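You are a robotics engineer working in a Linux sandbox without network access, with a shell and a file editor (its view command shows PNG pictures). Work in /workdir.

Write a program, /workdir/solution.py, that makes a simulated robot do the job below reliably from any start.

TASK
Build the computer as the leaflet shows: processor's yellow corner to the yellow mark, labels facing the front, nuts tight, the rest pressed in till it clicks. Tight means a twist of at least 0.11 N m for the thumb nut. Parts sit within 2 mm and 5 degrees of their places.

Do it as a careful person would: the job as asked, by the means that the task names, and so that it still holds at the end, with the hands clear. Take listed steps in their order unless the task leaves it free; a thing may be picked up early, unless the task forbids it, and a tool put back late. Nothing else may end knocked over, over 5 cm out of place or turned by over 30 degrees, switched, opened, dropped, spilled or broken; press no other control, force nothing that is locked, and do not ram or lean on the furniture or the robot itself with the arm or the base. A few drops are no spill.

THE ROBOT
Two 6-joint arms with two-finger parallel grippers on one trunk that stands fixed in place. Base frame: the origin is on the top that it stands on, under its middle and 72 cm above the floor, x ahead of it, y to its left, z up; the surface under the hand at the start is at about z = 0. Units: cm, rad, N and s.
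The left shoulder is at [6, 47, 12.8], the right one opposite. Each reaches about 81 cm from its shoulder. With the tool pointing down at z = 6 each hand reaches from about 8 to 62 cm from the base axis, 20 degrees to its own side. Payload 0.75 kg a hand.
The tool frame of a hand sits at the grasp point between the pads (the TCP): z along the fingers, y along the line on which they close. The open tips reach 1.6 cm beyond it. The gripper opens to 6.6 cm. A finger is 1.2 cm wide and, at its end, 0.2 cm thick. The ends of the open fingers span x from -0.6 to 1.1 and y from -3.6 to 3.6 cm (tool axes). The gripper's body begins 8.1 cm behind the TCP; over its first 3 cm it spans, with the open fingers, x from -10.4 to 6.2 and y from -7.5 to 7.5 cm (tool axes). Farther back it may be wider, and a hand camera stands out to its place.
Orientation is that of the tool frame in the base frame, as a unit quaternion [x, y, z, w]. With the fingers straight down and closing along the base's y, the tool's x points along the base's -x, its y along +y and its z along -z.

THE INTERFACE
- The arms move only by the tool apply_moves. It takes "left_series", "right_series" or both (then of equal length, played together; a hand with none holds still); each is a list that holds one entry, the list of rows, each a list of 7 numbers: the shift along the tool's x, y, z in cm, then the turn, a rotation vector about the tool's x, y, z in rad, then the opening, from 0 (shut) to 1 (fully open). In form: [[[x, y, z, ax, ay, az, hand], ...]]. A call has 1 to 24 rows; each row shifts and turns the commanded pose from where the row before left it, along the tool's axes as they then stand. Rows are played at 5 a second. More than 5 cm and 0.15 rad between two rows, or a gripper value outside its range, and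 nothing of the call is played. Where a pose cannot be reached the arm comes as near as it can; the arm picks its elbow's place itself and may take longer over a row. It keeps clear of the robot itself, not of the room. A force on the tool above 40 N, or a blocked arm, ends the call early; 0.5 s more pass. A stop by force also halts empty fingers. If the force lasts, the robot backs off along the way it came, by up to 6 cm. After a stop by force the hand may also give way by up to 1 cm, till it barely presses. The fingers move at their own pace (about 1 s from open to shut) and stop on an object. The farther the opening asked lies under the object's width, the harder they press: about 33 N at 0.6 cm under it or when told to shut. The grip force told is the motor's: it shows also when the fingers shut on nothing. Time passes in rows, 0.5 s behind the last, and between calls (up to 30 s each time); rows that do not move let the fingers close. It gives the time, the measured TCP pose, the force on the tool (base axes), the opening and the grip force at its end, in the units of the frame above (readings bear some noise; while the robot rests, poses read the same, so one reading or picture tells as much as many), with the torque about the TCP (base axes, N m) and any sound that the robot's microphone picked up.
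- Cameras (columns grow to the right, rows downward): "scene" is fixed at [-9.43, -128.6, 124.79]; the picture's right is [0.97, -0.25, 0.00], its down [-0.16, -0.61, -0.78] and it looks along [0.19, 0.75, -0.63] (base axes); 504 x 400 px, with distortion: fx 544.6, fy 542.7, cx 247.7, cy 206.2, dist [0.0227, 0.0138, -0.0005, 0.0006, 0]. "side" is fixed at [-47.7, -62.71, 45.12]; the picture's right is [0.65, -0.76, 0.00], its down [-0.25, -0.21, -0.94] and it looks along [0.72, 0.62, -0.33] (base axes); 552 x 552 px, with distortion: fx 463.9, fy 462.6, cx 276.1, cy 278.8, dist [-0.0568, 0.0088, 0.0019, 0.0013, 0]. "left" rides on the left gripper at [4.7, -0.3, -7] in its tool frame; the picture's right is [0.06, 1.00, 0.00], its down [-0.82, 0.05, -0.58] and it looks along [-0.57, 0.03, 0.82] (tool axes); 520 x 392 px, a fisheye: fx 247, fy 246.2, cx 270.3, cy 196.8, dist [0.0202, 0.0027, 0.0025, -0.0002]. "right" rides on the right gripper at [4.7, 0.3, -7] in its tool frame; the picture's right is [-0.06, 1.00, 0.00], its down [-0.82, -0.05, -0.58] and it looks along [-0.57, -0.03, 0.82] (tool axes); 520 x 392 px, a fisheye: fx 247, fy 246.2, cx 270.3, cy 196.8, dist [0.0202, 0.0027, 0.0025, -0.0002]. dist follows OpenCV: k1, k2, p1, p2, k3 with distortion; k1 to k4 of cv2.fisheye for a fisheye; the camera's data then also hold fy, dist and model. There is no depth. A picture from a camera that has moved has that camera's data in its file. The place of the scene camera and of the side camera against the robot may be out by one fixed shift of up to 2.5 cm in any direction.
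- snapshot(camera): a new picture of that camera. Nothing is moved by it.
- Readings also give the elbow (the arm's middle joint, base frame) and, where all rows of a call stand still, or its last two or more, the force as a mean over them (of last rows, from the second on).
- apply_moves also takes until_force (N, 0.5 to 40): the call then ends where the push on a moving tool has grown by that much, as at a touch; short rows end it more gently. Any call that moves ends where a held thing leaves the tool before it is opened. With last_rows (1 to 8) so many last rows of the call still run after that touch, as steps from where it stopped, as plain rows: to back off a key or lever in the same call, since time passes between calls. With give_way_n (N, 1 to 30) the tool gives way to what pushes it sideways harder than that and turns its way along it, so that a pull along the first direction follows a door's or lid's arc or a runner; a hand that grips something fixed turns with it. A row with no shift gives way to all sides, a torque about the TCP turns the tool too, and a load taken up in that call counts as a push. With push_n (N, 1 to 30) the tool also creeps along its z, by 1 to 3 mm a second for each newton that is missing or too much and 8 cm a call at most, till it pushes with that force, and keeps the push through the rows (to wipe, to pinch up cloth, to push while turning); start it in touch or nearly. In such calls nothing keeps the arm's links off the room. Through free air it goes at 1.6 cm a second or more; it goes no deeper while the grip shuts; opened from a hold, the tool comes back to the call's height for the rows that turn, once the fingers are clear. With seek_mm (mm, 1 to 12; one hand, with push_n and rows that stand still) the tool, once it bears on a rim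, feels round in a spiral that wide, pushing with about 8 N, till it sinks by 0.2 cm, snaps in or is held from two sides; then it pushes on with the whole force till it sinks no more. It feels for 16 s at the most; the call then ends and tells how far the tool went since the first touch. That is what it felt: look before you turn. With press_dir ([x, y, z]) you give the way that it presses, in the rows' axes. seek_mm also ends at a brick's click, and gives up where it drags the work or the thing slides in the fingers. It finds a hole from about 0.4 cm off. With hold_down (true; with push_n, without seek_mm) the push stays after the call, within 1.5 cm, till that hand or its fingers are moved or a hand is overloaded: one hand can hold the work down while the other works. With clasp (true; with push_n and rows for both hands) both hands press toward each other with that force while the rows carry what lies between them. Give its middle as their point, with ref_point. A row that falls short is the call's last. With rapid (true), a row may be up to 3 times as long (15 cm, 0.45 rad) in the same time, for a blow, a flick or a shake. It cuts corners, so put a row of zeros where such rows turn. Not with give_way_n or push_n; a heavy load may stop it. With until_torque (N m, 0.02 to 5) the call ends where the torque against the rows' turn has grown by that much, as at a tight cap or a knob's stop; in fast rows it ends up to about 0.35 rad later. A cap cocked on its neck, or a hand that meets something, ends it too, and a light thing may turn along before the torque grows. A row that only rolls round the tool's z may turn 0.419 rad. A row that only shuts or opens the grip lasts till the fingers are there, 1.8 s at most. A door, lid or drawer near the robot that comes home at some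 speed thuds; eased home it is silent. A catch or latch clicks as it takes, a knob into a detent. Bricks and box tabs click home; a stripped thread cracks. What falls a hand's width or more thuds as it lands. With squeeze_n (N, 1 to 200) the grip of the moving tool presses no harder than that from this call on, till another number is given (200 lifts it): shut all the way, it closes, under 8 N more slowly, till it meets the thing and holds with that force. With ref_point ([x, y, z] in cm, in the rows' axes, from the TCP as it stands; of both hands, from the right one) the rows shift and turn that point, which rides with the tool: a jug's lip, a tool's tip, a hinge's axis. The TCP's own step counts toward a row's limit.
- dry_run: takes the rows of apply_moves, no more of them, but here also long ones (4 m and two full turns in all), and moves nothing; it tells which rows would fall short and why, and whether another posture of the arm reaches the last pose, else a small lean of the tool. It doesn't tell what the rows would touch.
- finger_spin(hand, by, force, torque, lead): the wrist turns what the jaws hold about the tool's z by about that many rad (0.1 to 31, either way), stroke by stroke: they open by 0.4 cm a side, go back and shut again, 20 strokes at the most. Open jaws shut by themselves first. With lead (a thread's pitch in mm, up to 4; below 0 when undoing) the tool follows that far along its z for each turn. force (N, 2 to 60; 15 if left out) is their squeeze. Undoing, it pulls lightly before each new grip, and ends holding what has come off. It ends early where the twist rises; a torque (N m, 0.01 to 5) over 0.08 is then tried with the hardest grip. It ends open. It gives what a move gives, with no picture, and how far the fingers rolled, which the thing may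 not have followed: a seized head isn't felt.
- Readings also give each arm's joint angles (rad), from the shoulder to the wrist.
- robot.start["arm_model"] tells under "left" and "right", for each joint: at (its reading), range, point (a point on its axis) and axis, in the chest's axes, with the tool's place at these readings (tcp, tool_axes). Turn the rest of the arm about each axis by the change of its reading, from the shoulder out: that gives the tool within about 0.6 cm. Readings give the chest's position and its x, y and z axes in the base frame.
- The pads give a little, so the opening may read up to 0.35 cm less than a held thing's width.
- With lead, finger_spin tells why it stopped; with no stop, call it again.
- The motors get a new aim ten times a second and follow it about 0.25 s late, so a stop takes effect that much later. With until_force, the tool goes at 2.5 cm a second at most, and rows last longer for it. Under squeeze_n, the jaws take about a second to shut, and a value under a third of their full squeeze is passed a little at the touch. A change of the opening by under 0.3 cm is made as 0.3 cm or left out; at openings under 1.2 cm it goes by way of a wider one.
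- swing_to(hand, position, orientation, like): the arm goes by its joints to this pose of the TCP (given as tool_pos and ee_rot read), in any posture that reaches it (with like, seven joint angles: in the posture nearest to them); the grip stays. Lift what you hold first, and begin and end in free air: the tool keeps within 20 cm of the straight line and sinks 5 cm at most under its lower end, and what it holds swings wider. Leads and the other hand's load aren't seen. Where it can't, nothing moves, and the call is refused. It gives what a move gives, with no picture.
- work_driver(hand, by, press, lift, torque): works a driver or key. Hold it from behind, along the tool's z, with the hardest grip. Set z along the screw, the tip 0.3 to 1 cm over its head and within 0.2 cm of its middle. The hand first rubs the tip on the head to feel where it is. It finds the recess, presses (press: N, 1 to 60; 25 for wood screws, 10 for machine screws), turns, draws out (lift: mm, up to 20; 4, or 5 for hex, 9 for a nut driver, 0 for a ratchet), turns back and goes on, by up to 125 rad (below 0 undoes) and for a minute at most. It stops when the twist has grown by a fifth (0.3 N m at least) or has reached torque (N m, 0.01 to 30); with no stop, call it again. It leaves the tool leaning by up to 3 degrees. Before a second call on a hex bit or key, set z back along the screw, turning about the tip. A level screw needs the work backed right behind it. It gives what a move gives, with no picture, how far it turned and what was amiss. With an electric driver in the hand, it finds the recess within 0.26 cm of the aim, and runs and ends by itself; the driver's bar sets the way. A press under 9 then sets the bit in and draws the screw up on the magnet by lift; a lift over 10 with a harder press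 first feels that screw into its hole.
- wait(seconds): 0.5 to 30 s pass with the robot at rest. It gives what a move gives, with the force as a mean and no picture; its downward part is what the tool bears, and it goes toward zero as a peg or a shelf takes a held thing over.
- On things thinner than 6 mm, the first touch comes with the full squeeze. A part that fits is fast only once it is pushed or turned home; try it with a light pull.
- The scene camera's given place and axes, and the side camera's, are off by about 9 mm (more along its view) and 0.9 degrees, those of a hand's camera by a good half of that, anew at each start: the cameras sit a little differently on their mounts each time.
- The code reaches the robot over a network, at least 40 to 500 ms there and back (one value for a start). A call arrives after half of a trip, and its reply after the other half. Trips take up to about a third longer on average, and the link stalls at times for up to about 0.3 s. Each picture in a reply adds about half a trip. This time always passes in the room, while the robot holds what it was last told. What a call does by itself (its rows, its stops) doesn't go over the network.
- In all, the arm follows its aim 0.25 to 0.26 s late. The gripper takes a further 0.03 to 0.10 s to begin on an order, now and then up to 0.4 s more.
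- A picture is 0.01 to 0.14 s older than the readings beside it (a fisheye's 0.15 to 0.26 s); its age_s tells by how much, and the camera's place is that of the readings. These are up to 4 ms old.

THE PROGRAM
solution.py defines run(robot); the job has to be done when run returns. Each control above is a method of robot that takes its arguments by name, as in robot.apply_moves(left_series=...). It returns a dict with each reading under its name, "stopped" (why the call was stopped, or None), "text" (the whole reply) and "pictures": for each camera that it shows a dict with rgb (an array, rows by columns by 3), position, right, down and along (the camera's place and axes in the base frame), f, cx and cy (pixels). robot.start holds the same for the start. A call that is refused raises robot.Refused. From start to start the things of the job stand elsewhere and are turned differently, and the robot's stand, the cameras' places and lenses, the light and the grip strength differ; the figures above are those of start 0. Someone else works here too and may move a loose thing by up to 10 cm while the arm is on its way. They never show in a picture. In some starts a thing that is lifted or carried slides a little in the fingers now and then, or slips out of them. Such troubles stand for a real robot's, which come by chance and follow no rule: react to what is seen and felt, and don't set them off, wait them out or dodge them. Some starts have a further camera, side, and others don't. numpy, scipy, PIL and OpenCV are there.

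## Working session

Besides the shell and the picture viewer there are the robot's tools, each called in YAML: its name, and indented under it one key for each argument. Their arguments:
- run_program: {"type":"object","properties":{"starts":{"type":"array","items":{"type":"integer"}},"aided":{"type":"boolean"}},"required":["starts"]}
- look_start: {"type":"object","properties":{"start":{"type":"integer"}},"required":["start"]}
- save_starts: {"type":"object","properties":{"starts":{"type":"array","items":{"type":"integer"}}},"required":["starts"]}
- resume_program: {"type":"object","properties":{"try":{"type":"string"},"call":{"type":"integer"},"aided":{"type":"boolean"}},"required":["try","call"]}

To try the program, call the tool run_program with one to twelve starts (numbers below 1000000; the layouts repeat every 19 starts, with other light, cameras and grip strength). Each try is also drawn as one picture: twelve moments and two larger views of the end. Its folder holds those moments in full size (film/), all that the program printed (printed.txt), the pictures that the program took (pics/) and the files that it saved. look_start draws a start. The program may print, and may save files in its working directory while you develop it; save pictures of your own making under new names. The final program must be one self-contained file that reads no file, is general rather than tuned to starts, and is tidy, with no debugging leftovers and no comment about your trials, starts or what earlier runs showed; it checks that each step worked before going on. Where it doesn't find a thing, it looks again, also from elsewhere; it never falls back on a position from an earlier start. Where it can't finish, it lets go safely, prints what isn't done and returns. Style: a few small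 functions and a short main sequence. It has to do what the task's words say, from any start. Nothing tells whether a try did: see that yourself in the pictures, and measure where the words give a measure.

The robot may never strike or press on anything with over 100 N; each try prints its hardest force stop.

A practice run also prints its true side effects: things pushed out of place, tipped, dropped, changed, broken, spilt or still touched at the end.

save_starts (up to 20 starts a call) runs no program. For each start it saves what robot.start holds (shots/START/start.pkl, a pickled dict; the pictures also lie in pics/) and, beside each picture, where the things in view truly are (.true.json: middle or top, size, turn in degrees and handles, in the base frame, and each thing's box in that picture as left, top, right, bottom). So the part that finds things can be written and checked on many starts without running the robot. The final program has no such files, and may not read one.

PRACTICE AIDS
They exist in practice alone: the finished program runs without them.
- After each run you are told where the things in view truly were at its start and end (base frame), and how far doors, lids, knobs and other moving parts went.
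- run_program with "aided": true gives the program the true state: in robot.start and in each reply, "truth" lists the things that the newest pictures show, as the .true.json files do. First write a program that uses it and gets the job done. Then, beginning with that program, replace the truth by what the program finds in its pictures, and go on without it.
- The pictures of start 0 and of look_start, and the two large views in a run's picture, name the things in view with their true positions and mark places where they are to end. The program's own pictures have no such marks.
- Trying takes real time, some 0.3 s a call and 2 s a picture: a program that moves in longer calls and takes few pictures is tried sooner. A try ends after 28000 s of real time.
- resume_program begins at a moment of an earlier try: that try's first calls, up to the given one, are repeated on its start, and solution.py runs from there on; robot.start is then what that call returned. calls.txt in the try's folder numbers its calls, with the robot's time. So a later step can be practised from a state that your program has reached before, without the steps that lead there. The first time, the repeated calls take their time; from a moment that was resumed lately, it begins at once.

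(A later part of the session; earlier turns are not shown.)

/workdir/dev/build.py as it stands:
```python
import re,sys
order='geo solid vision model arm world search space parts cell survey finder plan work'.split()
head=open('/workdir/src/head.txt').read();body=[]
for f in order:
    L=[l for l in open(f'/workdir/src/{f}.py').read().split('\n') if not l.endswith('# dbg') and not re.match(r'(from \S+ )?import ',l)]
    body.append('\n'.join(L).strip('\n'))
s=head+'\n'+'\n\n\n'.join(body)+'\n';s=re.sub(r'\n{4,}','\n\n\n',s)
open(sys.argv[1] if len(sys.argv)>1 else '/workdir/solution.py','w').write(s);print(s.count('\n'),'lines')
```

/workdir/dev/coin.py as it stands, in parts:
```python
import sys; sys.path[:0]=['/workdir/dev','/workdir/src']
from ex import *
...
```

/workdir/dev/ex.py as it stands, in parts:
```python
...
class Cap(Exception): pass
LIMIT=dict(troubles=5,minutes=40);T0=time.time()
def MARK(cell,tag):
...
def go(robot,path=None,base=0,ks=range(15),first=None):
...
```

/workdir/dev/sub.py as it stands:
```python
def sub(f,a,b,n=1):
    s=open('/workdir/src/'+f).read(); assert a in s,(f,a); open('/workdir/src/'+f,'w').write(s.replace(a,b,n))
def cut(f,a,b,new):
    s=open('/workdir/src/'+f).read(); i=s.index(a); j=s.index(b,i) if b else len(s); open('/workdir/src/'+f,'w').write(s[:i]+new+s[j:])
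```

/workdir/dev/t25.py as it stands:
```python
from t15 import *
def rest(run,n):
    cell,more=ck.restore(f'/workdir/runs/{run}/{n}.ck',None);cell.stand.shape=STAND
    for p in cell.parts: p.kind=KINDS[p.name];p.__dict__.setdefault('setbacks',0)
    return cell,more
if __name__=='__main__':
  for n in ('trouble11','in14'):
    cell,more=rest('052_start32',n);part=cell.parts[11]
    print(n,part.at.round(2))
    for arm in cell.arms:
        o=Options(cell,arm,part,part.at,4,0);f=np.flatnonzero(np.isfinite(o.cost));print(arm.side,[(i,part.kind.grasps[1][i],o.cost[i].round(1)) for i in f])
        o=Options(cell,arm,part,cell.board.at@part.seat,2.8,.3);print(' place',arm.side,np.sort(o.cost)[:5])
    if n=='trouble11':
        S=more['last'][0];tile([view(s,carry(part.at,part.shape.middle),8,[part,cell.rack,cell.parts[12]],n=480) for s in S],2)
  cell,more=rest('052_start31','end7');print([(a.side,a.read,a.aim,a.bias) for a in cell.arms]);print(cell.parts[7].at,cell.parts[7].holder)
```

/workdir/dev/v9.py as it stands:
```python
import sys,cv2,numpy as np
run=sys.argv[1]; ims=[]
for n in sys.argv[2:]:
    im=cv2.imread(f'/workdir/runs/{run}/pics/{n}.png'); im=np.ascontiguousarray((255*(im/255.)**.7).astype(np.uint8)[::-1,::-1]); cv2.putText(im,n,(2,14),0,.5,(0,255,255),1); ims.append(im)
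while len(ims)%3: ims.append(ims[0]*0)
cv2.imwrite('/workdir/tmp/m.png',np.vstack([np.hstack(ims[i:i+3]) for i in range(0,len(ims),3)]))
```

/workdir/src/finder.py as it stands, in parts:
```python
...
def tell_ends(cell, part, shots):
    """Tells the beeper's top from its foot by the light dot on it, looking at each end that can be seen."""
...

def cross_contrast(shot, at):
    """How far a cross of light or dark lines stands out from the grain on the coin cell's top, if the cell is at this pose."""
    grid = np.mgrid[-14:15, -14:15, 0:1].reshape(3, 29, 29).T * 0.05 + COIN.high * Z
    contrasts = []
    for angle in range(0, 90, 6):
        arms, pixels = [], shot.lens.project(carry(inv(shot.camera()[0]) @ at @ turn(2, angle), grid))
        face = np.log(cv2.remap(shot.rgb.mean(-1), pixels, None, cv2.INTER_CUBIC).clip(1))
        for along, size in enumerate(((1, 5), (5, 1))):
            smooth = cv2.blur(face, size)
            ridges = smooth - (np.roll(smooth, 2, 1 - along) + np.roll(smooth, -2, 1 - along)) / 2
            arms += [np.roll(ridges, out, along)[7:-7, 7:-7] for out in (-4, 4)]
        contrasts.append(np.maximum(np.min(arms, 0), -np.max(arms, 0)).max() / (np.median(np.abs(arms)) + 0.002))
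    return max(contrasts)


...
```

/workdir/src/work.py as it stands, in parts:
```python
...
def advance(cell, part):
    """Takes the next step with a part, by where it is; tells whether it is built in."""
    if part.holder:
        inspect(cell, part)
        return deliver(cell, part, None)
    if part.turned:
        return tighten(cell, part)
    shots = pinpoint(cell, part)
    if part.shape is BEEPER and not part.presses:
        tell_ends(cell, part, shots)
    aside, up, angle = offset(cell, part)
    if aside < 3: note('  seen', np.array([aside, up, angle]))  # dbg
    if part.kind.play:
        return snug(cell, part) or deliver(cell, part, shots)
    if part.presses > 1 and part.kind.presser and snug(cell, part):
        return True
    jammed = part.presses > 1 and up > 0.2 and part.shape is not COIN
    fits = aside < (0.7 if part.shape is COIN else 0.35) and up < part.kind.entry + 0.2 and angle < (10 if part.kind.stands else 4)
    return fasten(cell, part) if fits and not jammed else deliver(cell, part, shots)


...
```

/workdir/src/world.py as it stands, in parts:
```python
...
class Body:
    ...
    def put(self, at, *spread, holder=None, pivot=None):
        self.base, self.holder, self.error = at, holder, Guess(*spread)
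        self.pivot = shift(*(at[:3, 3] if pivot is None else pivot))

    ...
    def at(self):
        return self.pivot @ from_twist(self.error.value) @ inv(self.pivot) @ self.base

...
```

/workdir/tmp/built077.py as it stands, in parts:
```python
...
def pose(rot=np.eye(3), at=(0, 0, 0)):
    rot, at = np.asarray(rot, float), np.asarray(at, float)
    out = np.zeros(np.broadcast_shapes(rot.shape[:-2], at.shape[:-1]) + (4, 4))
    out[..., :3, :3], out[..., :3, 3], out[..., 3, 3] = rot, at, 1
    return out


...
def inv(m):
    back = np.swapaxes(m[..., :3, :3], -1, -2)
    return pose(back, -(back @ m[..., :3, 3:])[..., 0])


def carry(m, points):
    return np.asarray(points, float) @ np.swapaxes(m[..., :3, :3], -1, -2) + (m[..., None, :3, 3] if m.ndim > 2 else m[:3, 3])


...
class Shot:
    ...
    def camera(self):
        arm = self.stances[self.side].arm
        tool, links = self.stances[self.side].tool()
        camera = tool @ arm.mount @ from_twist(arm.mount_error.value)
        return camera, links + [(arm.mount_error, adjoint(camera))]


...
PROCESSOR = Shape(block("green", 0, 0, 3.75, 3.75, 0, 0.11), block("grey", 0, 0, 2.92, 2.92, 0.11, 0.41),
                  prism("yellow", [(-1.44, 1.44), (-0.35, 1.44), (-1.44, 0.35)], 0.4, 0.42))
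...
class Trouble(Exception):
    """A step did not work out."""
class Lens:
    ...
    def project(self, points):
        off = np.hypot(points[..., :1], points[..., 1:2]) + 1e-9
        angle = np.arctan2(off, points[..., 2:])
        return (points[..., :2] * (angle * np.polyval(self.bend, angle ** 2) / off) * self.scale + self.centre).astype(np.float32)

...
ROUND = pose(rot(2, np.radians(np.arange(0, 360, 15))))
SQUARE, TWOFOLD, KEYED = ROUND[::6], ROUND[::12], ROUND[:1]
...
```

View /workdir/tmp/m.png

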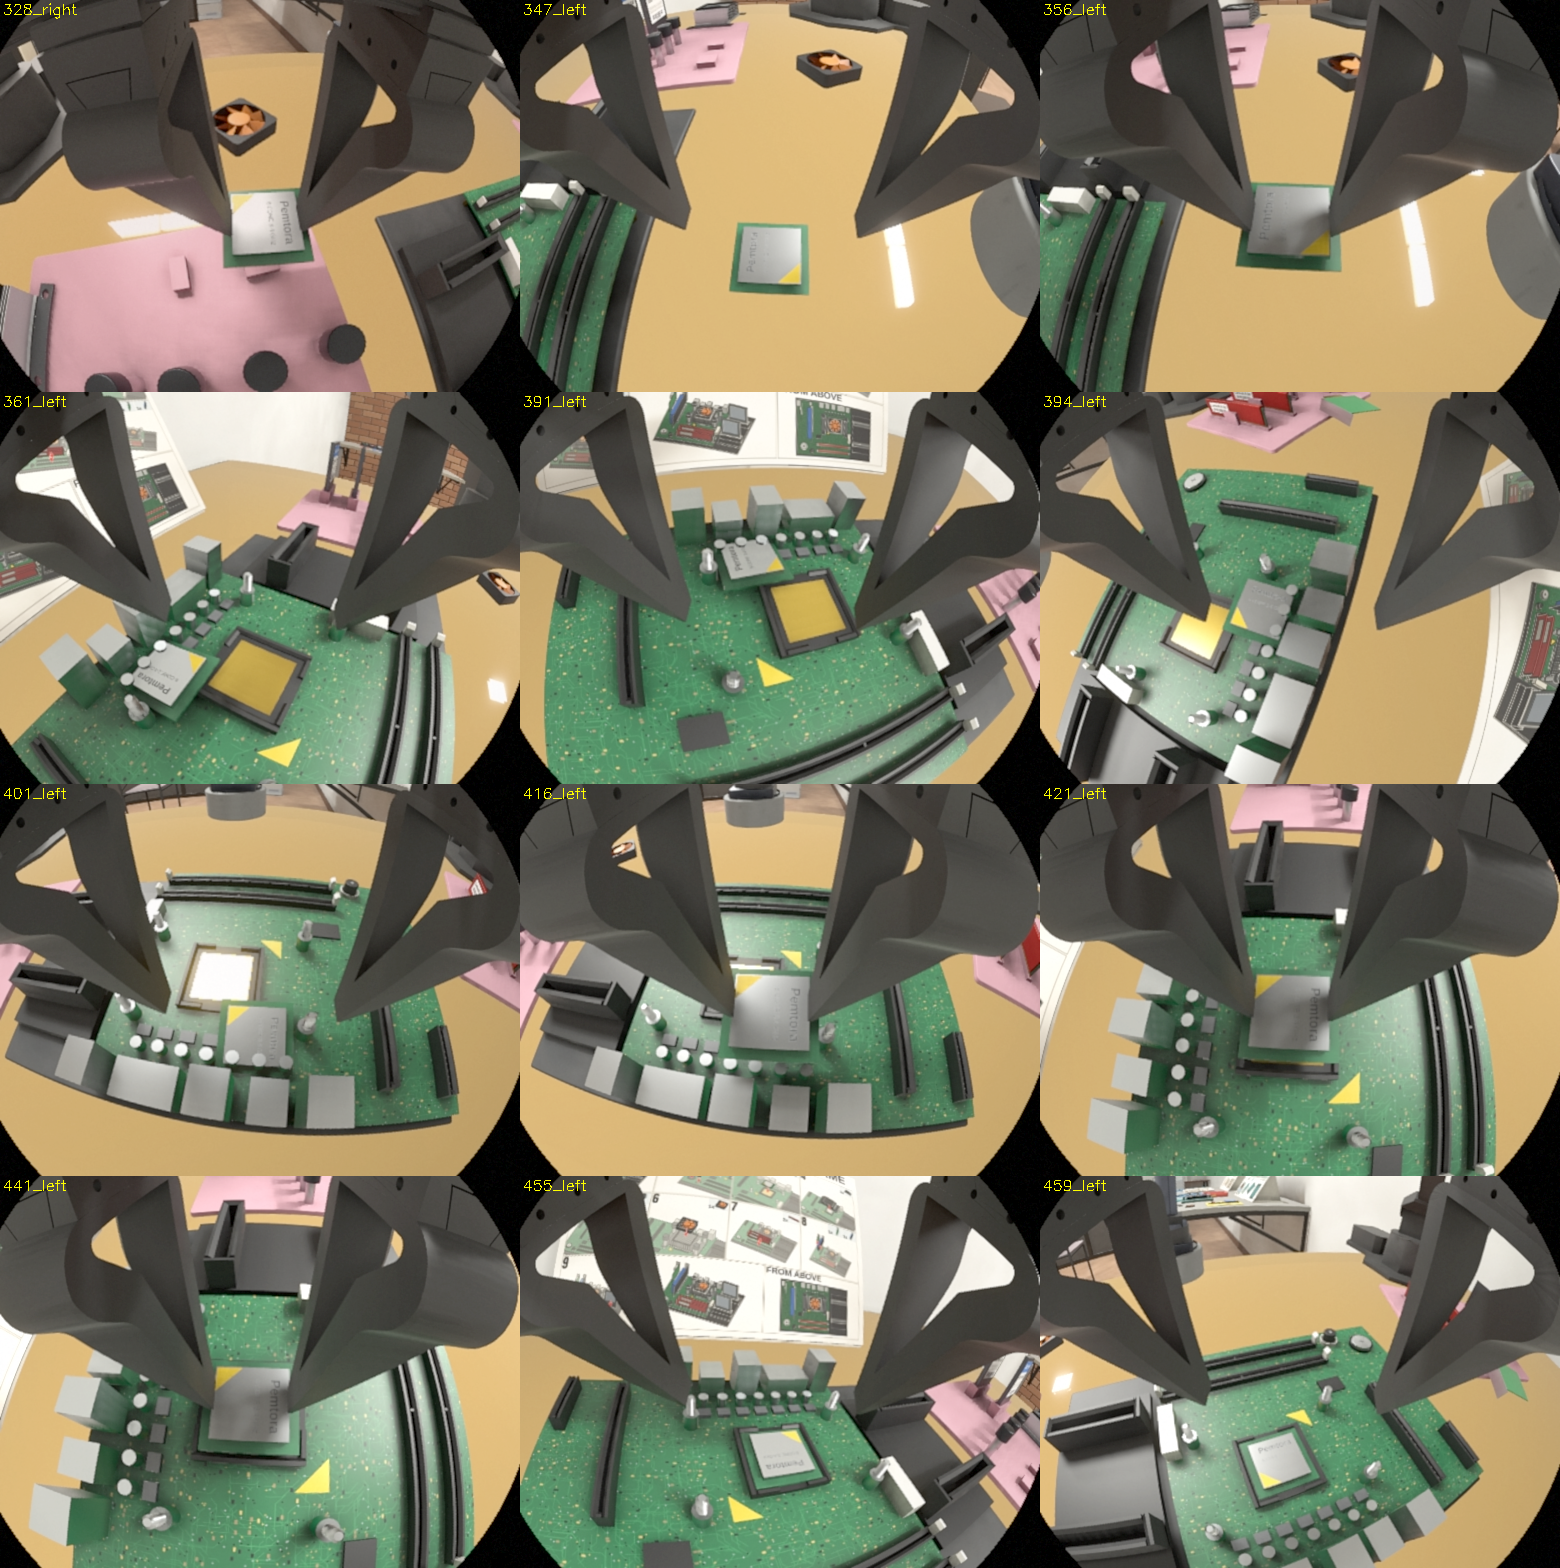

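```bash
cd /workdir; cat src/search.py | cut -c1-220; grep -n "LOOKS\b" -B1 -A32 src/solid.py | sed -n 1,70p | cut -c1-200
```

```text
from world import *


# ---------------------------------------------------------------- finding a shape by its colours

CUBE = pose(Rotation.create_group("O").as_matrix())
RANDOM = np.random.default_rng(1)


class Evidence:
    """How much better each material explains each pixel of a shot than the things already known do."""

    def __init__(self, shot, placed):
        self.shot, self.camera = shot, shot.camera()[0]
        tones = tone(cv2.resize(shot.rgb, None, fx=0.5, fy=0.5, interpolation=cv2.INTER_AREA))
        pixels = np.stack(np.mgrid[:tones.shape[0], :tones.shape[1]][::-1], -1) * 2 + 0.5
        self.rays = shot.lens.rays(pixels).reshape(-1, 3) @ self.camera[:3, :3].T
        self.misfits = np.stack([misfit(tones, m) for m in INDEX.values()])
        self.misfits = np.minimum(self.misfits, self.misfits[0] + 0.5) * ~shot.glare[::2, ::2]
        self.distance, self.material = np.where(shot.lens.inside(pixels), np.inf, -1), np.zeros(pixels.shape[:2], int)
        self.add(placed)

    def add(self, placed):
        distance, material = (a.reshape(self.distance.shape) for a in trace(placed, self.camera[:3, 3], self.rays))
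        self.material = np.where(distance < self.distance, material, self.material)
        self.distance = np.minimum(distance, self.distance)
        known = self.misfits.copy()
        known[[INDEX["unknown"], INDEX["backdrop"]]] = self.misfits.min(0)
        around = [np.roll(self.material, step, (0, 1)) for step in ((0, 0), (1, 1), (-1, 1), (1, -1), (-1, -1))]
        self.gains = np.clip(np.take_along_axis(known, np.array(around), 0).min(0) - self.misfits, -1.7, 3)

    def at(self, points):
        """Row and column of points (camera frame), and whether nothing known hides them."""
        column, row = np.moveaxis(self.shot.lens.project(points) / 2 + 0.25, -1, 0).astype(int)
        row, column = row.clip(0, self.distance.shape[0] - 1), column.clip(0, self.distance.shape[1] - 1)
        return row, column, np.sqrt(np.einsum("...i,...i", points, points)) < self.distance[row, column] + 0.4


def support(evidence, shape, poses):
    """For each pose, the evidence summed over the surface in view, and that surface (cm2 at the views' ranges)."""
    points, normals, materials = shape.skin
    total = area = np.zeros(len(poses))
    for view, far in evidence:
        m = inv(view.camera) @ poses
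        there = carry(m, points).astype(np.float32)
        row, column, seen = view.at(there)
        facing = (inv(m)[:, :3, 3] @ normals.T - (points * normals).sum(1)).clip(0) * seen * far ** 2 * np.einsum("...i,...i", there, there) ** -1.5
        total, area = total + (facing * view.gains[materials, row, column]).sum(1), area + facing.sum(1)
    return total, area


def jiggled(shape, poses, move, twist):
    """Random poses near the given ones; twist is a spread of angles, or one for each base axis."""
    size = np.exp(RANDOM.uniform(-1.5, 0.5, (2, len(poses), 1)))
    turns = Rotation.from_rotvec(RANDOM.normal(size=(len(poses), 3)) * twist * size[0]).as_matrix()
    middles = carry(poses, shape.middle[None])[:, 0] + RANDOM.normal(size=(len(poses), 3)) * (1, 1, 0.5) * move * size[1]
    return pose(turns @ poses[:, :3, :3], middles) @ shift(*-shape.middle)


def rested(shape, poses, ground):
    """The poses lowered or raised till they rest on the ground: mostly on the table or a mat, else on anything."""
    points = carry(poses, shape.hull_points)
    floor = np.minimum(ground.height(points), np.where(RANDOM.random((len(poses), 1)) < 0.7, 0.6, 9))
    return pose(at=np.outer((floor - points[..., 2]).max(1), Z)) @ poses


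def climb(evidence, shape, poses, move, twist, ground=None, rounds=9):
    """Improves the poses by random trials, dropping the weak ones; gives the best."""
    scores = support(evidence, shape, poses)[0]
    for done in np.linspace(0, 1, rounds):
        keep = np.argsort(-scores)[:int(20 - 17 * done)]
        trials = jiggled(shape, np.repeat(poses[keep], 120 // len(keep), 0), move * 0.25 ** done, np.multiply(twist, 0.25 ** done))
        trials = rested(shape, trials, ground) if ground else trials
        trials = np.concatenate([poses[keep, None], trials.reshape(len(keep), -1, 4, 4)], 1)
        scores = support(evidence, shape, trials.reshape(-1, 4, 4))[0].reshape(len(keep), -1)
        poses, scores = trials[np.arange(len(keep)), scores.argmax(1)], scores.max(1)
    return poses[scores.argmax()]


def seeing(evidence, point, count=4):
    """The nearest views in which a point is in sight, with their ranges."""
    found = []
    for view in evidence:
        there = carry(inv(view.camera), point + np.r_[np.eye(3), -np.eye(3)[:2]])
        found.append((view, np.linalg.norm(there.mean(0)), view.at(there)[2].mean()))
    return [(view, far) for view, far, share in sorted(found, key=lambda f: f[1] / (f[2] + 1e-6))[:count] if share]


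def seeds(evidence, shape, ground, count):
    """Places where the colours of a shape show and nothing known explains them."""
    step = float(np.clip(np.median(shape.high - shape.low) / 5, 0.3, 1.5))
    grid = np.stack(np.meshgrid(np.arange(-3, 70, step), np.arange(-58, 62, step), 0, indexing="ij"), -1)[:, :, 0]
    grid[..., 2] = ground.height(grid) + np.clip((shape.high - shape.low).min() / 2, 0.2, 1.5)
    materials, total, views = np.unique(shape.skin[2]), 0, 0.7
    share = np.bincount(shape.skin[2], np.linalg.norm(shape.skin[1], axis=1))[materials]
    for view in evidence:
        there = carry(inv(view.camera), grid.reshape(-1, 3)).reshape(grid.shape)
        row, column, seen = view.at(there)
        seen = seen * (np.linalg.norm(there, axis=-1) < 60) * (grid[..., 2] < 8)
        gains = view.gains[materials[share > 0.15 * share.sum()]].max(0)
        total, views = total + seen * gains[row, column].clip(-1), views + seen
    inner, outer = (cv2.GaussianBlur(total / views, (0, 0), np.median(shape.high - shape.low) / step * wide) for wide in (0.28, 0.9))
    heat, found = (inner - 0.7 * outer) * np.where(ground.height(grid) < 0.7, 1, 0.5) * (inner > -0.3), []
    while len(found) < count and heat.max() > 0.05:
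        found.append(grid[np.unravel_index(heat.argmax(), heat.shape)])
        heat[np.linalg.norm((grid - found[-1])[..., :2], axis=-1) < np.linalg.norm(shape.high - shape.low) * 0.5] = 0
    return found


def scattered(shape, point, ground, lies, count=500):
    """Random poses of a shape that rests about a point on one of the ways it may lie."""
    poses = pose(rot(2, RANDOM.uniform(0, 2 * np.pi, count))) @ lies[RANDOM.integers(len(lies), size=count)] @ shift(*-shape.middle)
    poses[:, :3, 3] += point + RANDOM.normal(size=(count, 3)) * np.linalg.norm(shape.high - shape.low) / 8
    return rested(shape, poses, ground)


def match(evidence, shape, poses, move, twist, ground=None):
    """The best pose that climbing from the given ones finds, and its score for a view."""
    evidence = seeing(evidence, np.median(carry(poses, shape.middle[None])[:, 0], 0))
    best = climb(evidence, shape, poses, move, twist, ground)
    if ground:
        size = shape.high - shape.low
        alike = CUBE[np.abs(np.abs(CUBE[:, :3, :3]) @ size - size).max(1) < 0.35 * size.max()]
        flips = best @ shift(*shape.middle) @ alike @ shift(*-shape.middle)
        best = climb(evidence, shape, np.concatenate([flips, rested(shape, flips, ground)]), move / 2, np.add(twist, 0.1) / 2)
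    return best, support(evidence, shape, best[None])[0][0] / (len(evidence) + 0.7)
```

```bash
cd /workdir/dev; cat > e.py <<'E'
from sub import *
sub('finder.py','''def cross_contrast(shot, at):''','''def yellowness(shot, at):
    """How yellow a shot shows the marked corner of the processor, if the processor is at this pose."""
    points = ROUND[::3, :3, 0] * 0.12 + (-1.07, 1.07, PROCESSOR.high[2])
    colours = cv2.remap(shot.rgb, shot.lens.project(carry(inv(shot.camera()[0]) @ at, points[None])), None, cv2.INTER_LINEAR)[0] + 10
    return np.median(np.log(colours[:, :2].min(1) / colours[:, 2]))


def tell_corner(part, shots):
    """Tells how the processor is turned, by which of its corners is yellow."""
    corners = np.array([max(yellowness(shot, at) for shot in shots) for at in part.at @ SQUARE])
    note('    corners', corners)  # dbg
    if np.diff(np.sort(corners))[-1] < 0.15:
        part.grasp = None
        raise Trouble("the yellow corner of the processor is not seen")
    part.put(part.at @ SQUARE[corners.argmax()], 0.3, 0.05)


def cross_contrast(shot, at):''')
sub('work.py','''        tell_ends(cell, part, shots)
''','''        tell_ends(cell, part, shots)
    if part.shape is PROCESSOR and part.at[2, 2] > 0.8:
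        tell_corner(part, shots)
''')
E
python e.py; cat > t44.py <<'E'
from t25 import *
import glob
R=[]
for f in sorted(glob.glob('/workdir/runs/0[5-7]*/in2.ck')):
    run=f.split('/')[-2];cell,more=rest(run,'in2');part=cell.parts[2]
    if not more['last']: continue
    S=more['last'][0];at=cell.board.at@part.seat
    Y=np.array([[yellowness(s,a) for a in at@SQUARE] for s in S]);c=Y.max(0)
    R.append((c[0]-c[1:].max(),c[1:].max(),Y[:,0].min()))
    if R[-1][0]<.4: print(run,Y.round(2).tolist())
print(len(R));print(np.sort(R,0).T.round(2))
E
python t44.py; grep -n "def put" -A16 ../src/world.py | cut -c1-200
```

```text
49
[[0.82 0.93 0.94 0.95 1.01 1.01 1.07 1.08 1.09 1.1  1.12 1.13 1.14 1.14 1.14 1.16 1.17 1.18 1.18 1.2  1.2  1.21 1.22 1.22 1.23 1.23 1.23 1.24 1.24 1.24 1.25 1.28 1.28 1.29 1.3  1.3  1.31 1.31 1.31 1.32 1.32 1.33 1.33 1.34 1.36 1.36 1.37 1.38 1.41]
 [0.06 0.06 0.06 0.07 0.07 0.08 0.08 0.08 0.08 0.08 0.08 0.08 0.08 0.09 0.09 0.09 0.09 0.09 0.09 0.09 0.09 0.09 0.1  0.1  0.1  0.1  0.1  0.1  0.1  0.1  0.1  0.1  0.1  0.1  0.11 0.11 0.11 0.11 0.11 0.12 0.12 0.12 0.12 0.12 0.12 0.12 0.13 0.15 0.16]
 [0.14 0.28 0.29 0.43 0.44 0.46 0.49 0.5  0.54 0.62 0.62 0.63 0.71 0.78 0.82 0.84 0.91 0.92 0.94 1.02 1.03 1.04 1.05 1.08 1.14 1.15 1.15 1.16 1.17 1.17 1.17 1.17 1.18 1.18 1.19 1.2  1.21 1.24 1.25 1.26 1.26 1.28 1.28 1.28 1.29 1.32 1.34 1.39 1.4 ]]
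53:    def put(self, at, *spread, holder=None, pivot=None):
54-        self.base, self.holder, self.error = at, holder, Guess(*spread)
55-        self.pivot = shift(*(at[:3, 3] if pivot is None else pivot))
56-
57-    @property
58-    def at(self):
59-        return self.pivot @ from_twist(self.error.value) @ inv(self.pivot) @ self.base
60-
61-    def place(self, shot):
62-        frame, links = shot.stances[self.holder.side].tool() if self.holder else (np.eye(4), [])
63-        return frame @ self.at, links + [(self.error, adjoint(frame @ self.pivot))]
64-
65-
66-def staged(shot, bodies):
67-    """All that is known to be in the room at the time of a shot."""
68-    placed = [(body.shape, body.place(shot)[0]) for body in bodies if body.base is not None]
69-    for stance in shot.stances.values():
```

```bash
cd /workdir/dev; sed -i 's/np.diff(np.sort(corners))\[-1\] < 0.15/np.diff(np.sort(corners))[-1] < 0.3/' ../src/finder.py; cat > cpu.py <<'E'
import sys; sys.path[:0]=['/workdir/dev','/workdir/src']
from ex import *
import work
def run(robot):
    real=work.tell_corner
    wrong=(2,1,3)[int(abs(robot.start['left_tool_pos'][1])*100)%3]
    def fake(part,shots):
        real(part,shots)
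        if not COUNT.get('let2'): part.put(part.at@SQUARE[wrong],.3,.05)
    work.tell_corner=fake;print('wrong by',wrong*90)
    LIMIT['troubles']=7
    go(robot,ks=[2])
E
cp cpu.py ../solution.py
```

```text
(no output)
```

run_program:
  starts: [213,110,209]

```text
start 213: the program ran to its end; ended at 478 s after 224 calls; force stops 0; side effects: none; picture: runs/078_start213/film.png
truly, at the start (base frame, cm): processor middle [25.0, -20.4, 1.5], turned -7.0 degrees; heat sink middle [28.4, -40.3, 1.8], turned -95.0 degrees; thumb nut middle [30.9, -18.0, 2.6], turned -87.0 degrees; thumb nut middle [31.1, -21.5, 2.6], turned -87.0 degrees; thumb nut middle [31.3, -25.0, 2.6], turned -87.0 degrees; thumb nut middle [31.5, -28.5, 2.6], turned -87.0 degrees; cooling fan middle [12.4, -19.4, 0.8], turned -57.0 degrees; memory stick middle [25.0, 35.5, 2.3], turned -23.0 degrees; memory stick middle [23.3, 31.4, 2.3], turned -23.0 degrees; graphics card middle [29.0, 44.9, 4.1], turned -113.0 degrees; network card middle [38.0, 36.5, 0.6], turned 26.0 degrees; disk drive middle [35.7, -32.3, 5.6], turned -87.0 degrees; disk drive middle [40.3, -32.0, 5.6], turned -87.0 degrees; coin cell middle [25.2, -25.2, 1.5], turned -87.0 degrees; beeper middle [49.0, -34.6, 0.6], turned 21.0 degrees; mainboard frame middle [33.8, 4.0, 2.5], turned -90.0 degrees
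truly, at the end (base frame, cm): processor middle [35.6, 4.7, 2.5], turned -90.0 degrees; heat sink middle [28.4, -40.3, 1.8], turned -95.0 degrees; thumb nut middle [30.9, -18.0, 2.6], turned -87.0 degrees; thumb nut middle [31.1, -21.5, 2.6], turned -87.0 degrees; thumb nut middle [31.3, -25.0, 2.6], turned -87.0 degrees; thumb nut middle [31.5, -28.5, 2.6], turned -87.0 degrees; cooling fan middle [12.4, -19.4, 0.8], turned -57.0 degrees; memory stick middle [25.0, 35.5, 2.3], turned -23.0 degrees; memory stick middle [23.3, 31.4, 2.3], turned -23.0 degrees; graphics card middle [29.0, 44.9, 4.1], turned -113.0 degrees; network card middle [38.0, 36.5, 0.6], turned 26.0 degrees; disk drive middle [35.7, -32.3, 5.6], turned -87.0 degrees; disk drive middle [40.3, -32.0, 5.6], turned -87.0 degrees; coin cell middle [25.2, -25.2, 1.5], turned -87.0 degrees; beeper middle [49.0, -34.6, 0.6], turned 21.0 degrees; card holder middle [26.1, 38.1, 1.3], turned -113.0 degrees
wrong by 270
unseen []
real 231

start 110: the program ran to its end; ended at 410 s after 186 calls; force stops 0; side effects: none; picture: runs/078_start110/film.png
truly, at the start (base frame, cm): processor middle [21.1, -24.5, 1.5], turned -12.0 degrees; heat sink middle [51.8, -32.7, 1.7], turned 179.0 degrees; thumb nut middle [27.2, -22.6, 2.6], turned -92.0 degrees; thumb nut middle [27.1, -26.1, 2.6], turned -92.0 degrees; thumb nut middle [27.0, -29.6, 2.6], turned -92.0 degrees; thumb nut middle [25.6, -41.8, 1.5], turned -152.0 degrees; cooling fan middle [39.0, -24.0, 1.4], turned 1.0 degrees; memory stick middle [29.5, 30.8, 2.3], turned 9.0 degrees; memory stick middle [30.2, 26.3, 2.3], turned 9.0 degrees; graphics card middle [28.0, 40.8, 4.1], turned -81.0 degrees; network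 card middle [52.8, 23.7, 0.4], turned -122.0 degrees; disk drive middle [30.8, -37.2, 5.6], turned -92.0 degrees; disk drive middle [35.4, -37.4, 5.6], turned -92.0 degrees; coin cell middle [20.9, -29.3, 1.5], turned -92.0 degrees; beeper middle [5.5, -9.0, 0.6], turned 59.0 degrees; mainboard frame middle [28.8, -1.0, 2.5], turned -90.0 degrees
truly, at the end (base frame, cm): processor middle [30.6, -0.3, 2.5], turned -90.0 degrees; heat sink middle [51.8, -32.7, 1.7], turned 179.0 degrees; thumb nut middle [27.2, -22.6, 2.6], turned -92.0 degrees; thumb nut middle [27.1, -26.1, 2.6], turned -92.0 degrees; thumb nut middle [27.0, -29.6, 2.6], turned -92.0 degrees; thumb nut middle [25.6, -41.8, 1.5], turned -152.0 degrees; cooling fan middle [39.0, -24.0, 1.4], turned 1.0 degrees; memory stick middle [29.5, 30.8, 2.3], turned 9.0 degrees; memory stick middle [30.2, 26.3, 2.3], turned 9.0 degrees; graphics card middle [28.0, 40.8, 4.1], turned -81.0 degrees; network card middle [52.8, 23.7, 0.4], turned -122.0 degrees; disk drive middle [30.8, -37.2, 5.6], turned -92.0 degrees; disk drive middle [35.4, -37.4, 5.6], turned -92.0 degrees; coin cell middle [20.9, -29.3, 1.5], turned -92.0 degrees; beeper middle [5.5, -9.0, 0.6], turned 59.0 degrees; card holder middle [29.1, 33.5, 1.3], turned -81.0 degrees
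wrong by 270
unseen []
real 199

start 209: the program ran to its end; ended at 399 s after 186 calls; force stops 0; side effects: none; picture: runs/078_start209/film.png
truly, at the start (base frame, cm): processor middle [23.2, -18.5, 1.5], turned -13.0 degrees; heat sink middle [45.1, -31.8, 1.8], turned -60.0 degrees; thumb nut middle [29.3, -16.8, 2.6], turned -93.0 degrees; thumb nut middle [29.2, -20.3, 2.6], turned -93.0 degrees; thumb nut middle [29.0, -23.8, 2.6], turned -93.0 degrees; thumb nut middle [28.8, -27.3, 2.6], turned -93.0 degrees; cooling fan middle [9.3, -20.4, 0.8], turned -150.0 degrees; memory stick middle [27.7, 35.3, 2.3], turned 0.0 degrees; memory stick middle [27.7, 30.8, 2.3], turned 0.0 degrees; graphics card middle [27.8, 45.5, 4.1], turned -90.0 degrees; network card middle [24.3, 41.4, 1.7], turned 160.0 degrees; disk drive middle [32.6, -31.5, 5.6], turned -93.0 degrees; disk drive middle [37.2, -31.7, 5.6], turned -93.0 degrees; coin cell middle [22.9, -23.3, 1.5], turned -93.0 degrees; beeper middle [14.6, -30.2, 0.6], turned 24.0 degrees; mainboard frame middle [28.8, 4.0, 2.5], turned -90.0 degrees
truly, at the end (base frame, cm): processor middle [30.6, 4.7, 2.5], turned -90.0 degrees; heat sink middle [45.1, -31.8, 1.8], turned -60.0 degrees; thumb nut middle [29.3, -16.8, 2.6], turned -93.0 degrees; thumb nut middle [29.2, -20.3, 2.6], turned -93.0 degrees; thumb nut middle [29.0, -23.8, 2.6], turned -93.0 degrees; thumb nut middle [28.8, -27.3, 2.6], turned -93.0 degrees; cooling fan middle [9.3, -20.4, 0.8], turned -150.0 degrees; memory stick middle [27.7, 35.3, 2.3], turned 0.0 degrees; memory stick middle [27.7, 30.8, 2.3], turned 0.0 degrees; graphics card middle [27.8, 45.5, 4.1], turned -90.0 degrees; network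 card middle [24.3, 41.4, 1.7], turned 160.0 degrees; disk drive middle [32.6, -31.5, 5.6], turned -93.0 degrees; disk drive middle [37.2, -31.7, 5.6], turned -93.0 degrees; coin cell middle [22.9, -23.3, 1.5], turned -93.0 degrees; beeper middle [14.6, -30.2, 0.6], turned 24.0 degrees; card holder middle [27.7, 38.1, 1.3], turned -90.0 degrees
wrong by 270
unseen ['beeper']
real 206
```

```bash
cd /workdir; for s in 213 110 209; do echo "== $s"; grep -E "corners|seen|^processor|@let|@in|!!" runs/078_start$s/log.txt | tr -s ' ' | tr '\n' ';' | cut -c1-700; echo; done; cd dev; python build.py; python chk.py; cp ../solution.py ../tmp/built079.py; diff ../tmp/built077.py ../solution.py
```

```text
== 213
 corners [0.85 0.07 0.06 0.07];processor r 0.0 tilt 0 relay; corners [0.06 1.35 0.07 0.07];processor l 0.0 tilt 0 ;@let2 166; corners [0.09 1.07 0.08 0.08]; seen [ 0.04 0.01 89.88];processor l 0.7 tilt 0 ;@let2b 213; corners [1.17 0.09 0.09 0.09]; seen [0.03 0.02 0.67];@in2 222;

== 110
 corners [1.12 0.07 0.07 0.07];processor r 0.1 tilt 0 ;@let2 136; corners [0.09 1.25 0.1 0.08]; seen [ 0.01 0.01 89.87];processor r 0.8 tilt 0 ;@let2b 176; corners [1.15 0.07 0.07 0.07]; seen [0.04 0.04 1.2 ];@in2 184;

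== 209
 corners [1.11 0.09 0.08 0.08];processor r 1.3 tilt 0 ;@let2 126; corners [0.09 1.11 0.09 0.09]; seen [ 0.05 0.03 90.07];processor l 0.6 tilt 0 ;@let2b 174; corners [1.15 0.11 0.11 0.11]; seen [0.04 0. 0.65];@in2 184;

2296 lines
unused ['run'] ['__builtins__', '__doc__', 'run']
twice []
1495a1496,1511
> def yellowness(shot, at):
>     """How yellow a shot shows the marked corner of the processor, if the processor is at this pose."""
>     points = ROUND[::3, :3, 0] * 0.12 + (-1.07, 1.07, PROCESSOR.high[2])
>     colours = cv2.remap(shot.rgb, shot.lens.project(carry(inv(shot.camera()[0]) @ at, points[None])), None, cv2.INTER_LINEAR)[0] + 10
>     return np.median(np.log(colours[:, :2].min(1) / colours[:, 2]))
> 
> 
> def tell_corner(part, shots):
>     """Tells how the processor is turned, by which of its corners is yellow."""
>     corners = np.array([max(yellowness(shot, at) for shot in shots) for at in part.at @ SQUARE])
>     if np.diff(np.sort(corners))[-1] < 0.3:
>         part.grasp = None
>         raise Trouble("the yellow corner of the processor is not seen")
>     part.put(part.at @ SQUARE[corners.argmax()], 0.3, 0.05)
> 
> 
2176a2193,2194
>     if part.shape is PROCESSOR and part.at[2, 2] > 0.8:
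>         tell_corner(part, shots)
```

run_program:
  starts: [216,229,232,220]

```text
start 216: the program ran to its end; ended at 2701 s after 1562 calls; force stops 0; side effects: none; picture: runs/079_start216/film.png
truly, at the start (base frame, cm): processor middle [28.1, -18.5, 1.5], turned -10.0 degrees; heat sink middle [48.9, -36.8, 1.8], turned -82.0 degrees; thumb nut middle [34.1, -16.4, 2.6], turned -90.0 degrees; thumb nut middle [34.1, -19.9, 2.6], turned -90.0 degrees; thumb nut middle [34.1, -23.4, 2.6], turned -90.0 degrees; thumb nut middle [34.2, -26.9, 2.6], turned -90.0 degrees; cooling fan middle [27.4, -32.3, 1.4], turned -166.0 degrees; memory stick middle [33.0, 29.6, 2.3], turned 3.0 degrees; memory stick middle [33.3, 25.1, 2.3], turned 3.0 degrees; graphics card middle [32.6, 39.7, 4.1], turned -87.0 degrees; network card middle [21.9, 51.5, 0.4], turned 71.0 degrees; disk drive middle [38.2, -30.9, 5.6], turned -90.0 degrees; disk drive middle [42.8, -30.8, 5.6], turned -90.0 degrees; coin cell middle [28.0, -23.3, 1.5], turned -90.0 degrees; beeper middle [32.9, -40.9, 0.6], turned 145.0 degrees; mainboard frame middle [33.8, 4.0, 2.5], turned -90.0 degrees
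truly, at the end (base frame, cm): processor middle [35.4, 4.3, 2.5], turned -91.0 degrees; heat sink middle [35.5, 4.5, 4.4], turned -91.0 degrees; thumb nut middle [38.4, 9.0, 5.3], turned -49.0 degrees; thumb nut middle [32.3, -0.3, 5.3], turned -70.0 degrees; thumb nut middle [32.4, 9.1, 5.3], turned 17.0 degrees; thumb nut middle [38.3, -0.4, 5.3], turned -91.0 degrees; cooling fan middle [35.5, 4.5, 6.5], turned 0.0 degrees; memory stick middle [25.8, 4.8, 3.9], turned -91.0 degrees; memory stick middle [28.0, 4.8, 3.9], turned -91.0 degrees; graphics card middle [35.7, 14.1, 5.9], turned -90.0 degrees; network card middle [39.5, 18.0, 5.5], turned -90.0 degrees; disk drive middle [29.5, -7.3, 6.6], turned -91.0 degrees; disk drive middle [37.5, -7.4, 6.6], turned -91.0 degrees; coin cell middle [27.1, 16.4, 2.4], turned 120.0 degrees; beeper middle [25.7, 13.4, 2.6], turned -36.0 degrees; card holder middle [32.8, 32.5, 1.3], turned -88.0 degrees
memory stick: pressed, but no click was heard
memory stick: pressed, but no click was heard
All parts are built in.

start 229: the program ran to its end; ended at 3053 s after 1598 calls; force stops 0; side effects: none; picture: runs/079_start229/film.png
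truly, at the start (base frame, cm): processor middle [28.3, -19.7, 1.5], turned -13.0 degrees; heat sink middle [49.9, -26.9, 1.8], turned 70.0 degrees; thumb nut middle [34.4, -18.1, 2.6], turned -93.0 degrees; thumb nut middle [34.2, -21.6, 2.6], turned -93.0 degrees; thumb nut middle [34.0, -25.1, 2.6], turned -93.0 degrees; thumb nut middle [33.8, -28.6, 2.6], turned -93.0 degrees; cooling fan middle [24.6, -32.6, 1.4], turned -4.0 degrees; memory stick middle [34.8, 34.8, 2.3], turned -12.0 degrees; memory stick middle [33.9, 30.4, 2.3], turned -12.0 degrees; graphics card middle [36.9, 44.7, 4.1], turned -102.0 degrees; network card middle [47.6, 27.6, 0.6], turned 128.0 degrees; disk drive middle [37.6, -32.8, 5.6], turned -93.0 degrees; disk drive middle [42.2, -33.0, 5.6], turned -93.0 degrees; coin cell middle [27.9, -24.5, 1.5], turned -93.0 degrees; beeper middle [14.6, -32.9, 0.6], turned -143.0 degrees; parts holder middle [35.4, -26.6, 1.3], turned -93.0 degrees
truly, at the end (base frame, cm): processor middle [35.1, 5.1, 2.5], turned -91.0 degrees; heat sink middle [35.2, 5.2, 4.4], turned -91.0 degrees; thumb nut middle [38.1, 9.7, 5.3], turned 162.0 degrees; thumb nut middle [31.9, 0.4, 5.3], turned -111.0 degrees; thumb nut middle [32.1, 9.8, 5.3], turned 14.0 degrees; thumb nut middle [37.9, 0.3, 5.3], turned -91.0 degrees; cooling fan middle [35.2, 5.2, 6.5], turned 179.0 degrees; memory stick middle [25.5, 5.7, 3.9], turned -91.0 degrees; memory stick middle [27.6, 5.6, 4.0], turned -91.0 degrees; graphics card middle [35.4, 14.8, 5.9], turned -91.0 degrees; network card middle [39.3, 18.6, 5.5], turned -91.0 degrees; disk drive middle [29.0, -6.5, 6.6], turned -91.0 degrees; disk drive middle [37.0, -6.7, 6.6], turned -91.0 degrees; coin cell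 middle [26.9, 17.3, 2.4], turned -171.0 degrees; beeper middle [25.4, 14.3, 2.6], turned -70.0 degrees; card holder middle [35.3, 37.5, 1.3], turned -102.0 degrees
thumb nut: trying again, as the thumb nut slipped from the fingers
All parts are built in.

start 232: the program ran to its end; ended at 2699 s after 1487 calls; force stops 0; side effects: none; picture: runs/079_start232/film.png
truly, at the start (base frame, cm): processor middle [25.0, -20.4, 1.5], turned -7.0 degrees; heat sink middle [28.4, -40.3, 1.8], turned -95.0 degrees; thumb nut middle [30.9, -18.0, 2.6], turned -87.0 degrees; thumb nut middle [31.1, -21.5, 2.6], turned -87.0 degrees; thumb nut middle [31.3, -25.0, 2.6], turned -87.0 degrees; thumb nut middle [31.5, -28.5, 2.6], turned -87.0 degrees; cooling fan middle [12.4, -19.4, 0.8], turned -57.0 degrees; memory stick middle [25.0, 35.5, 2.3], turned -23.0 degrees; memory stick middle [23.3, 31.4, 2.3], turned -23.0 degrees; graphics card middle [29.0, 44.9, 4.1], turned -113.0 degrees; network card middle [38.0, 36.5, 0.6], turned 26.0 degrees; disk drive middle [35.7, -32.3, 5.6], turned -87.0 degrees; disk drive middle [40.3, -32.0, 5.6], turned -87.0 degrees; coin cell middle [25.2, -25.2, 1.5], turned -87.0 degrees; beeper middle [49.0, -34.6, 0.6], turned 21.0 degrees; mainboard frame middle [33.8, 4.0, 2.5], turned -90.0 degrees
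truly, at the end (base frame, cm): processor middle [35.4, 4.5, 2.5], turned -90.0 degrees; heat sink middle [35.4, 4.4, 4.4], turned -90.0 degrees; thumb nut middle [38.4, 9.2, 5.3], turned -86.0 degrees; thumb nut middle [32.4, -0.2, 5.3], turned 133.0 degrees; thumb nut middle [32.4, 9.2, 5.3], turned 8.0 degrees; thumb nut middle [38.4, -0.2, 5.3], turned 5.0 degrees; cooling fan middle [35.4, 4.4, 6.5], turned 90.0 degrees; memory stick middle [25.8, 4.9, 3.9], turned -90.0 degrees; memory stick middle [28.0, 4.9, 3.9], turned -90.0 degrees; graphics card middle [35.7, 14.2, 5.9], turned -90.0 degrees; network card middle [39.4, 18.1, 5.5], turned -90.0 degrees; disk drive middle [29.6, -7.2, 6.6], turned -90.0 degrees; disk drive middle [37.6, -7.2, 6.6], turned -90.0 degrees; coin cell middle [27.1, 16.5, 2.4], turned 20.0 degrees; beeper middle [25.7, 13.5, 2.6], turned -145.0 degrees; card holder middle [26.0, 38.1, 1.3], turned -113.0 degrees
All parts are built in.

start 220: the program ran to its end; ended at 2792 s after 1666 calls; force stops 0; side effects: none; picture: runs/079_start220/film.png
truly, at the start (base frame, cm): processor middle [21.2, -18.5, 1.5], turned -11.0 degrees; heat sink middle [43.5, -27.0, 1.8], turned -63.0 degrees; thumb nut middle [27.3, -15.7, 1.5], turned -37.0 degrees; thumb nut middle [27.2, -20.2, 2.6], turned -91.0 degrees; thumb nut middle [27.1, -23.7, 2.6], turned -91.0 degrees; thumb nut middle [27.0, -27.2, 2.6], turned -91.0 degrees; cooling fan middle [10.3, 5.2, 0.8], turned -104.0 degrees; memory stick middle [31.7, 32.9, 2.3], turned -27.0 degrees; memory stick middle [29.7, 28.9, 2.3], turned -27.0 degrees; graphics card middle [36.2, 42.0, 4.1], turned -117.0 degrees; network card middle [30.8,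 39.9, 2.9], turned -94.0 degrees; disk drive middle [30.9, -31.3, 5.6], turned -91.0 degrees; disk drive middle [35.5, -31.4, 5.6], turned -91.0 degrees; coin cell middle [21.0, -23.3, 1.5], turned -91.0 degrees; beeper middle [17.3, -42.0, 0.6], turned -127.0 degrees; mainboard frame middle [33.8, 4.0, 2.5], turned -90.0 degrees
truly, at the end (base frame, cm): processor middle [35.4, 4.5, 2.5], turned -90.0 degrees; heat sink middle [35.5, 4.6, 4.4], turned -90.0 degrees; thumb nut middle [38.5, 9.1, 5.3], turned -25.0 degrees; thumb nut middle [32.4, -0.2, 5.3], turned 174.0 degrees; thumb nut middle [32.5, 9.2, 5.3], turned 5.0 degrees; thumb nut middle [38.4, -0.3, 5.3], turned -16.0 degrees; cooling fan middle [35.5, 4.6, 6.5], turned -1.0 degrees; memory stick middle [25.8, 4.9, 3.9], turned -91.0 degrees; memory stick middle [28.0, 4.9, 3.9], turned -90.0 degrees; graphics card middle [35.7, 14.2, 5.9], turned -91.0 degrees; network card middle [39.5, 18.1, 5.5], turned -91.0 degrees; disk drive middle [29.5, -7.2, 6.6], turned -90.0 degrees; disk drive middle [37.5, -7.3, 6.6], turned -90.0 degrees; coin cell middle [27.1, 16.5, 2.4], turned 163.0 degrees; beeper middle [25.7, 13.5, 2.6], turned 21.0 degrees; card holder middle [32.9, 35.4, 1.3], turned -117.0 degrees
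coin cell: trying again, as the coin cell is not where it was
coin cell: trying again, as the coin cell was missed
thumb nut: trying again, as the thumb nut did not go in
All parts are built in.
```

```bash
cd /workdir; ls runs/079_start216/pics | grep png | sort -n | sed 's/.png//' | awk -F_ '$1>1080' | tr '\n' ' '; echo; grep -n "click\|pop" src/arm.py | cut -c1-200; awk '$1>1040{c[++n]=$0} END{r=0; for(i=1;i<=n;i++){split(c[i],a," "); if(a[4]=="apply_moves"){r++} else {if(r>=8) printf "%d:%d(%ss) ",a[1],r,a[2]; r=0}}}' runs/079_start216/calls.txt
```

```text
1084_left 1088_left 1094_left 1103_left 1105_left 1110_left 1111_right 1118_left 1119_right 1141_left 1145_left 1150_left 1162_left 1164_left 1169_left 1170_right 1176_left 1177_right 1194_left 1197_left 1201_left 1204_left 1208_left 1211_left 1214_left 1217_left 1221_left 1240_left 1244_left 1248_left 1269_left 1272_left 1277_left 1281_left 1286_left 1296_left 1304_left 1305_right 1309_left 1310_right 1319_left 1320_right 1329_left 1330_right 1335_left 1336_right 1345_left 1346_right 1352_left 1353_right 1359_left 1360_right 1374_left 1377_left 1382_left 1394_left 1396_left 1402_left 1403_right 1412_left 1413_right 1419_left 1420_right 1434_left 1437_left 1440_left 1443_left 1446_left 1449_left 1452_left 1455_left 1459_right 1463_right 1469_right 1481_right 1483_right 1488_left 1489_right 1497_left 1498_right 1505_left 1506_right 1509_left 1510_right 1529_right 1532_right 1538_right 1547_right 1549_right 1553_left 1554_right 1558_left 1559_right 1563_left 1564_right 1569_left 1570_right 1592_left 1595_left 1598_left 1601_left 1606_left 1609_left 1612_left 1615_left 1620_right 1623_right 1626_right 1630_right 
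52:        self.clicked = self.lost = False
146:            for sound in re.findall("snap|click|pop", "".join(re.findall("^heard.*", self.reply["text"], re.M))):
147:                self.clicked = sound != "pop"
148:                sound == "pop" and note('    POP')  # dbg
1077:19(1896.6s) 1098:10(1934.5s) 1130:15(1984.3s) 1175:17(2066.3s) 1203:18(2105.3s) 1230:8(2157.5s) 1307:12(2283.2s) 1327:10(2317.9s) 1366:12(2375.5s) 1412:9(2460.4s) 1460:17(2523.5s) 1522:19(2606.8s) 
```

```bash
cd /workdir; python dev/v9.py 079_start216 1194_left 1197_left 1201_left 1204_left 1208_left 1211_left 1214_left 1217_left 1269_left
```

```text
(no output)
```

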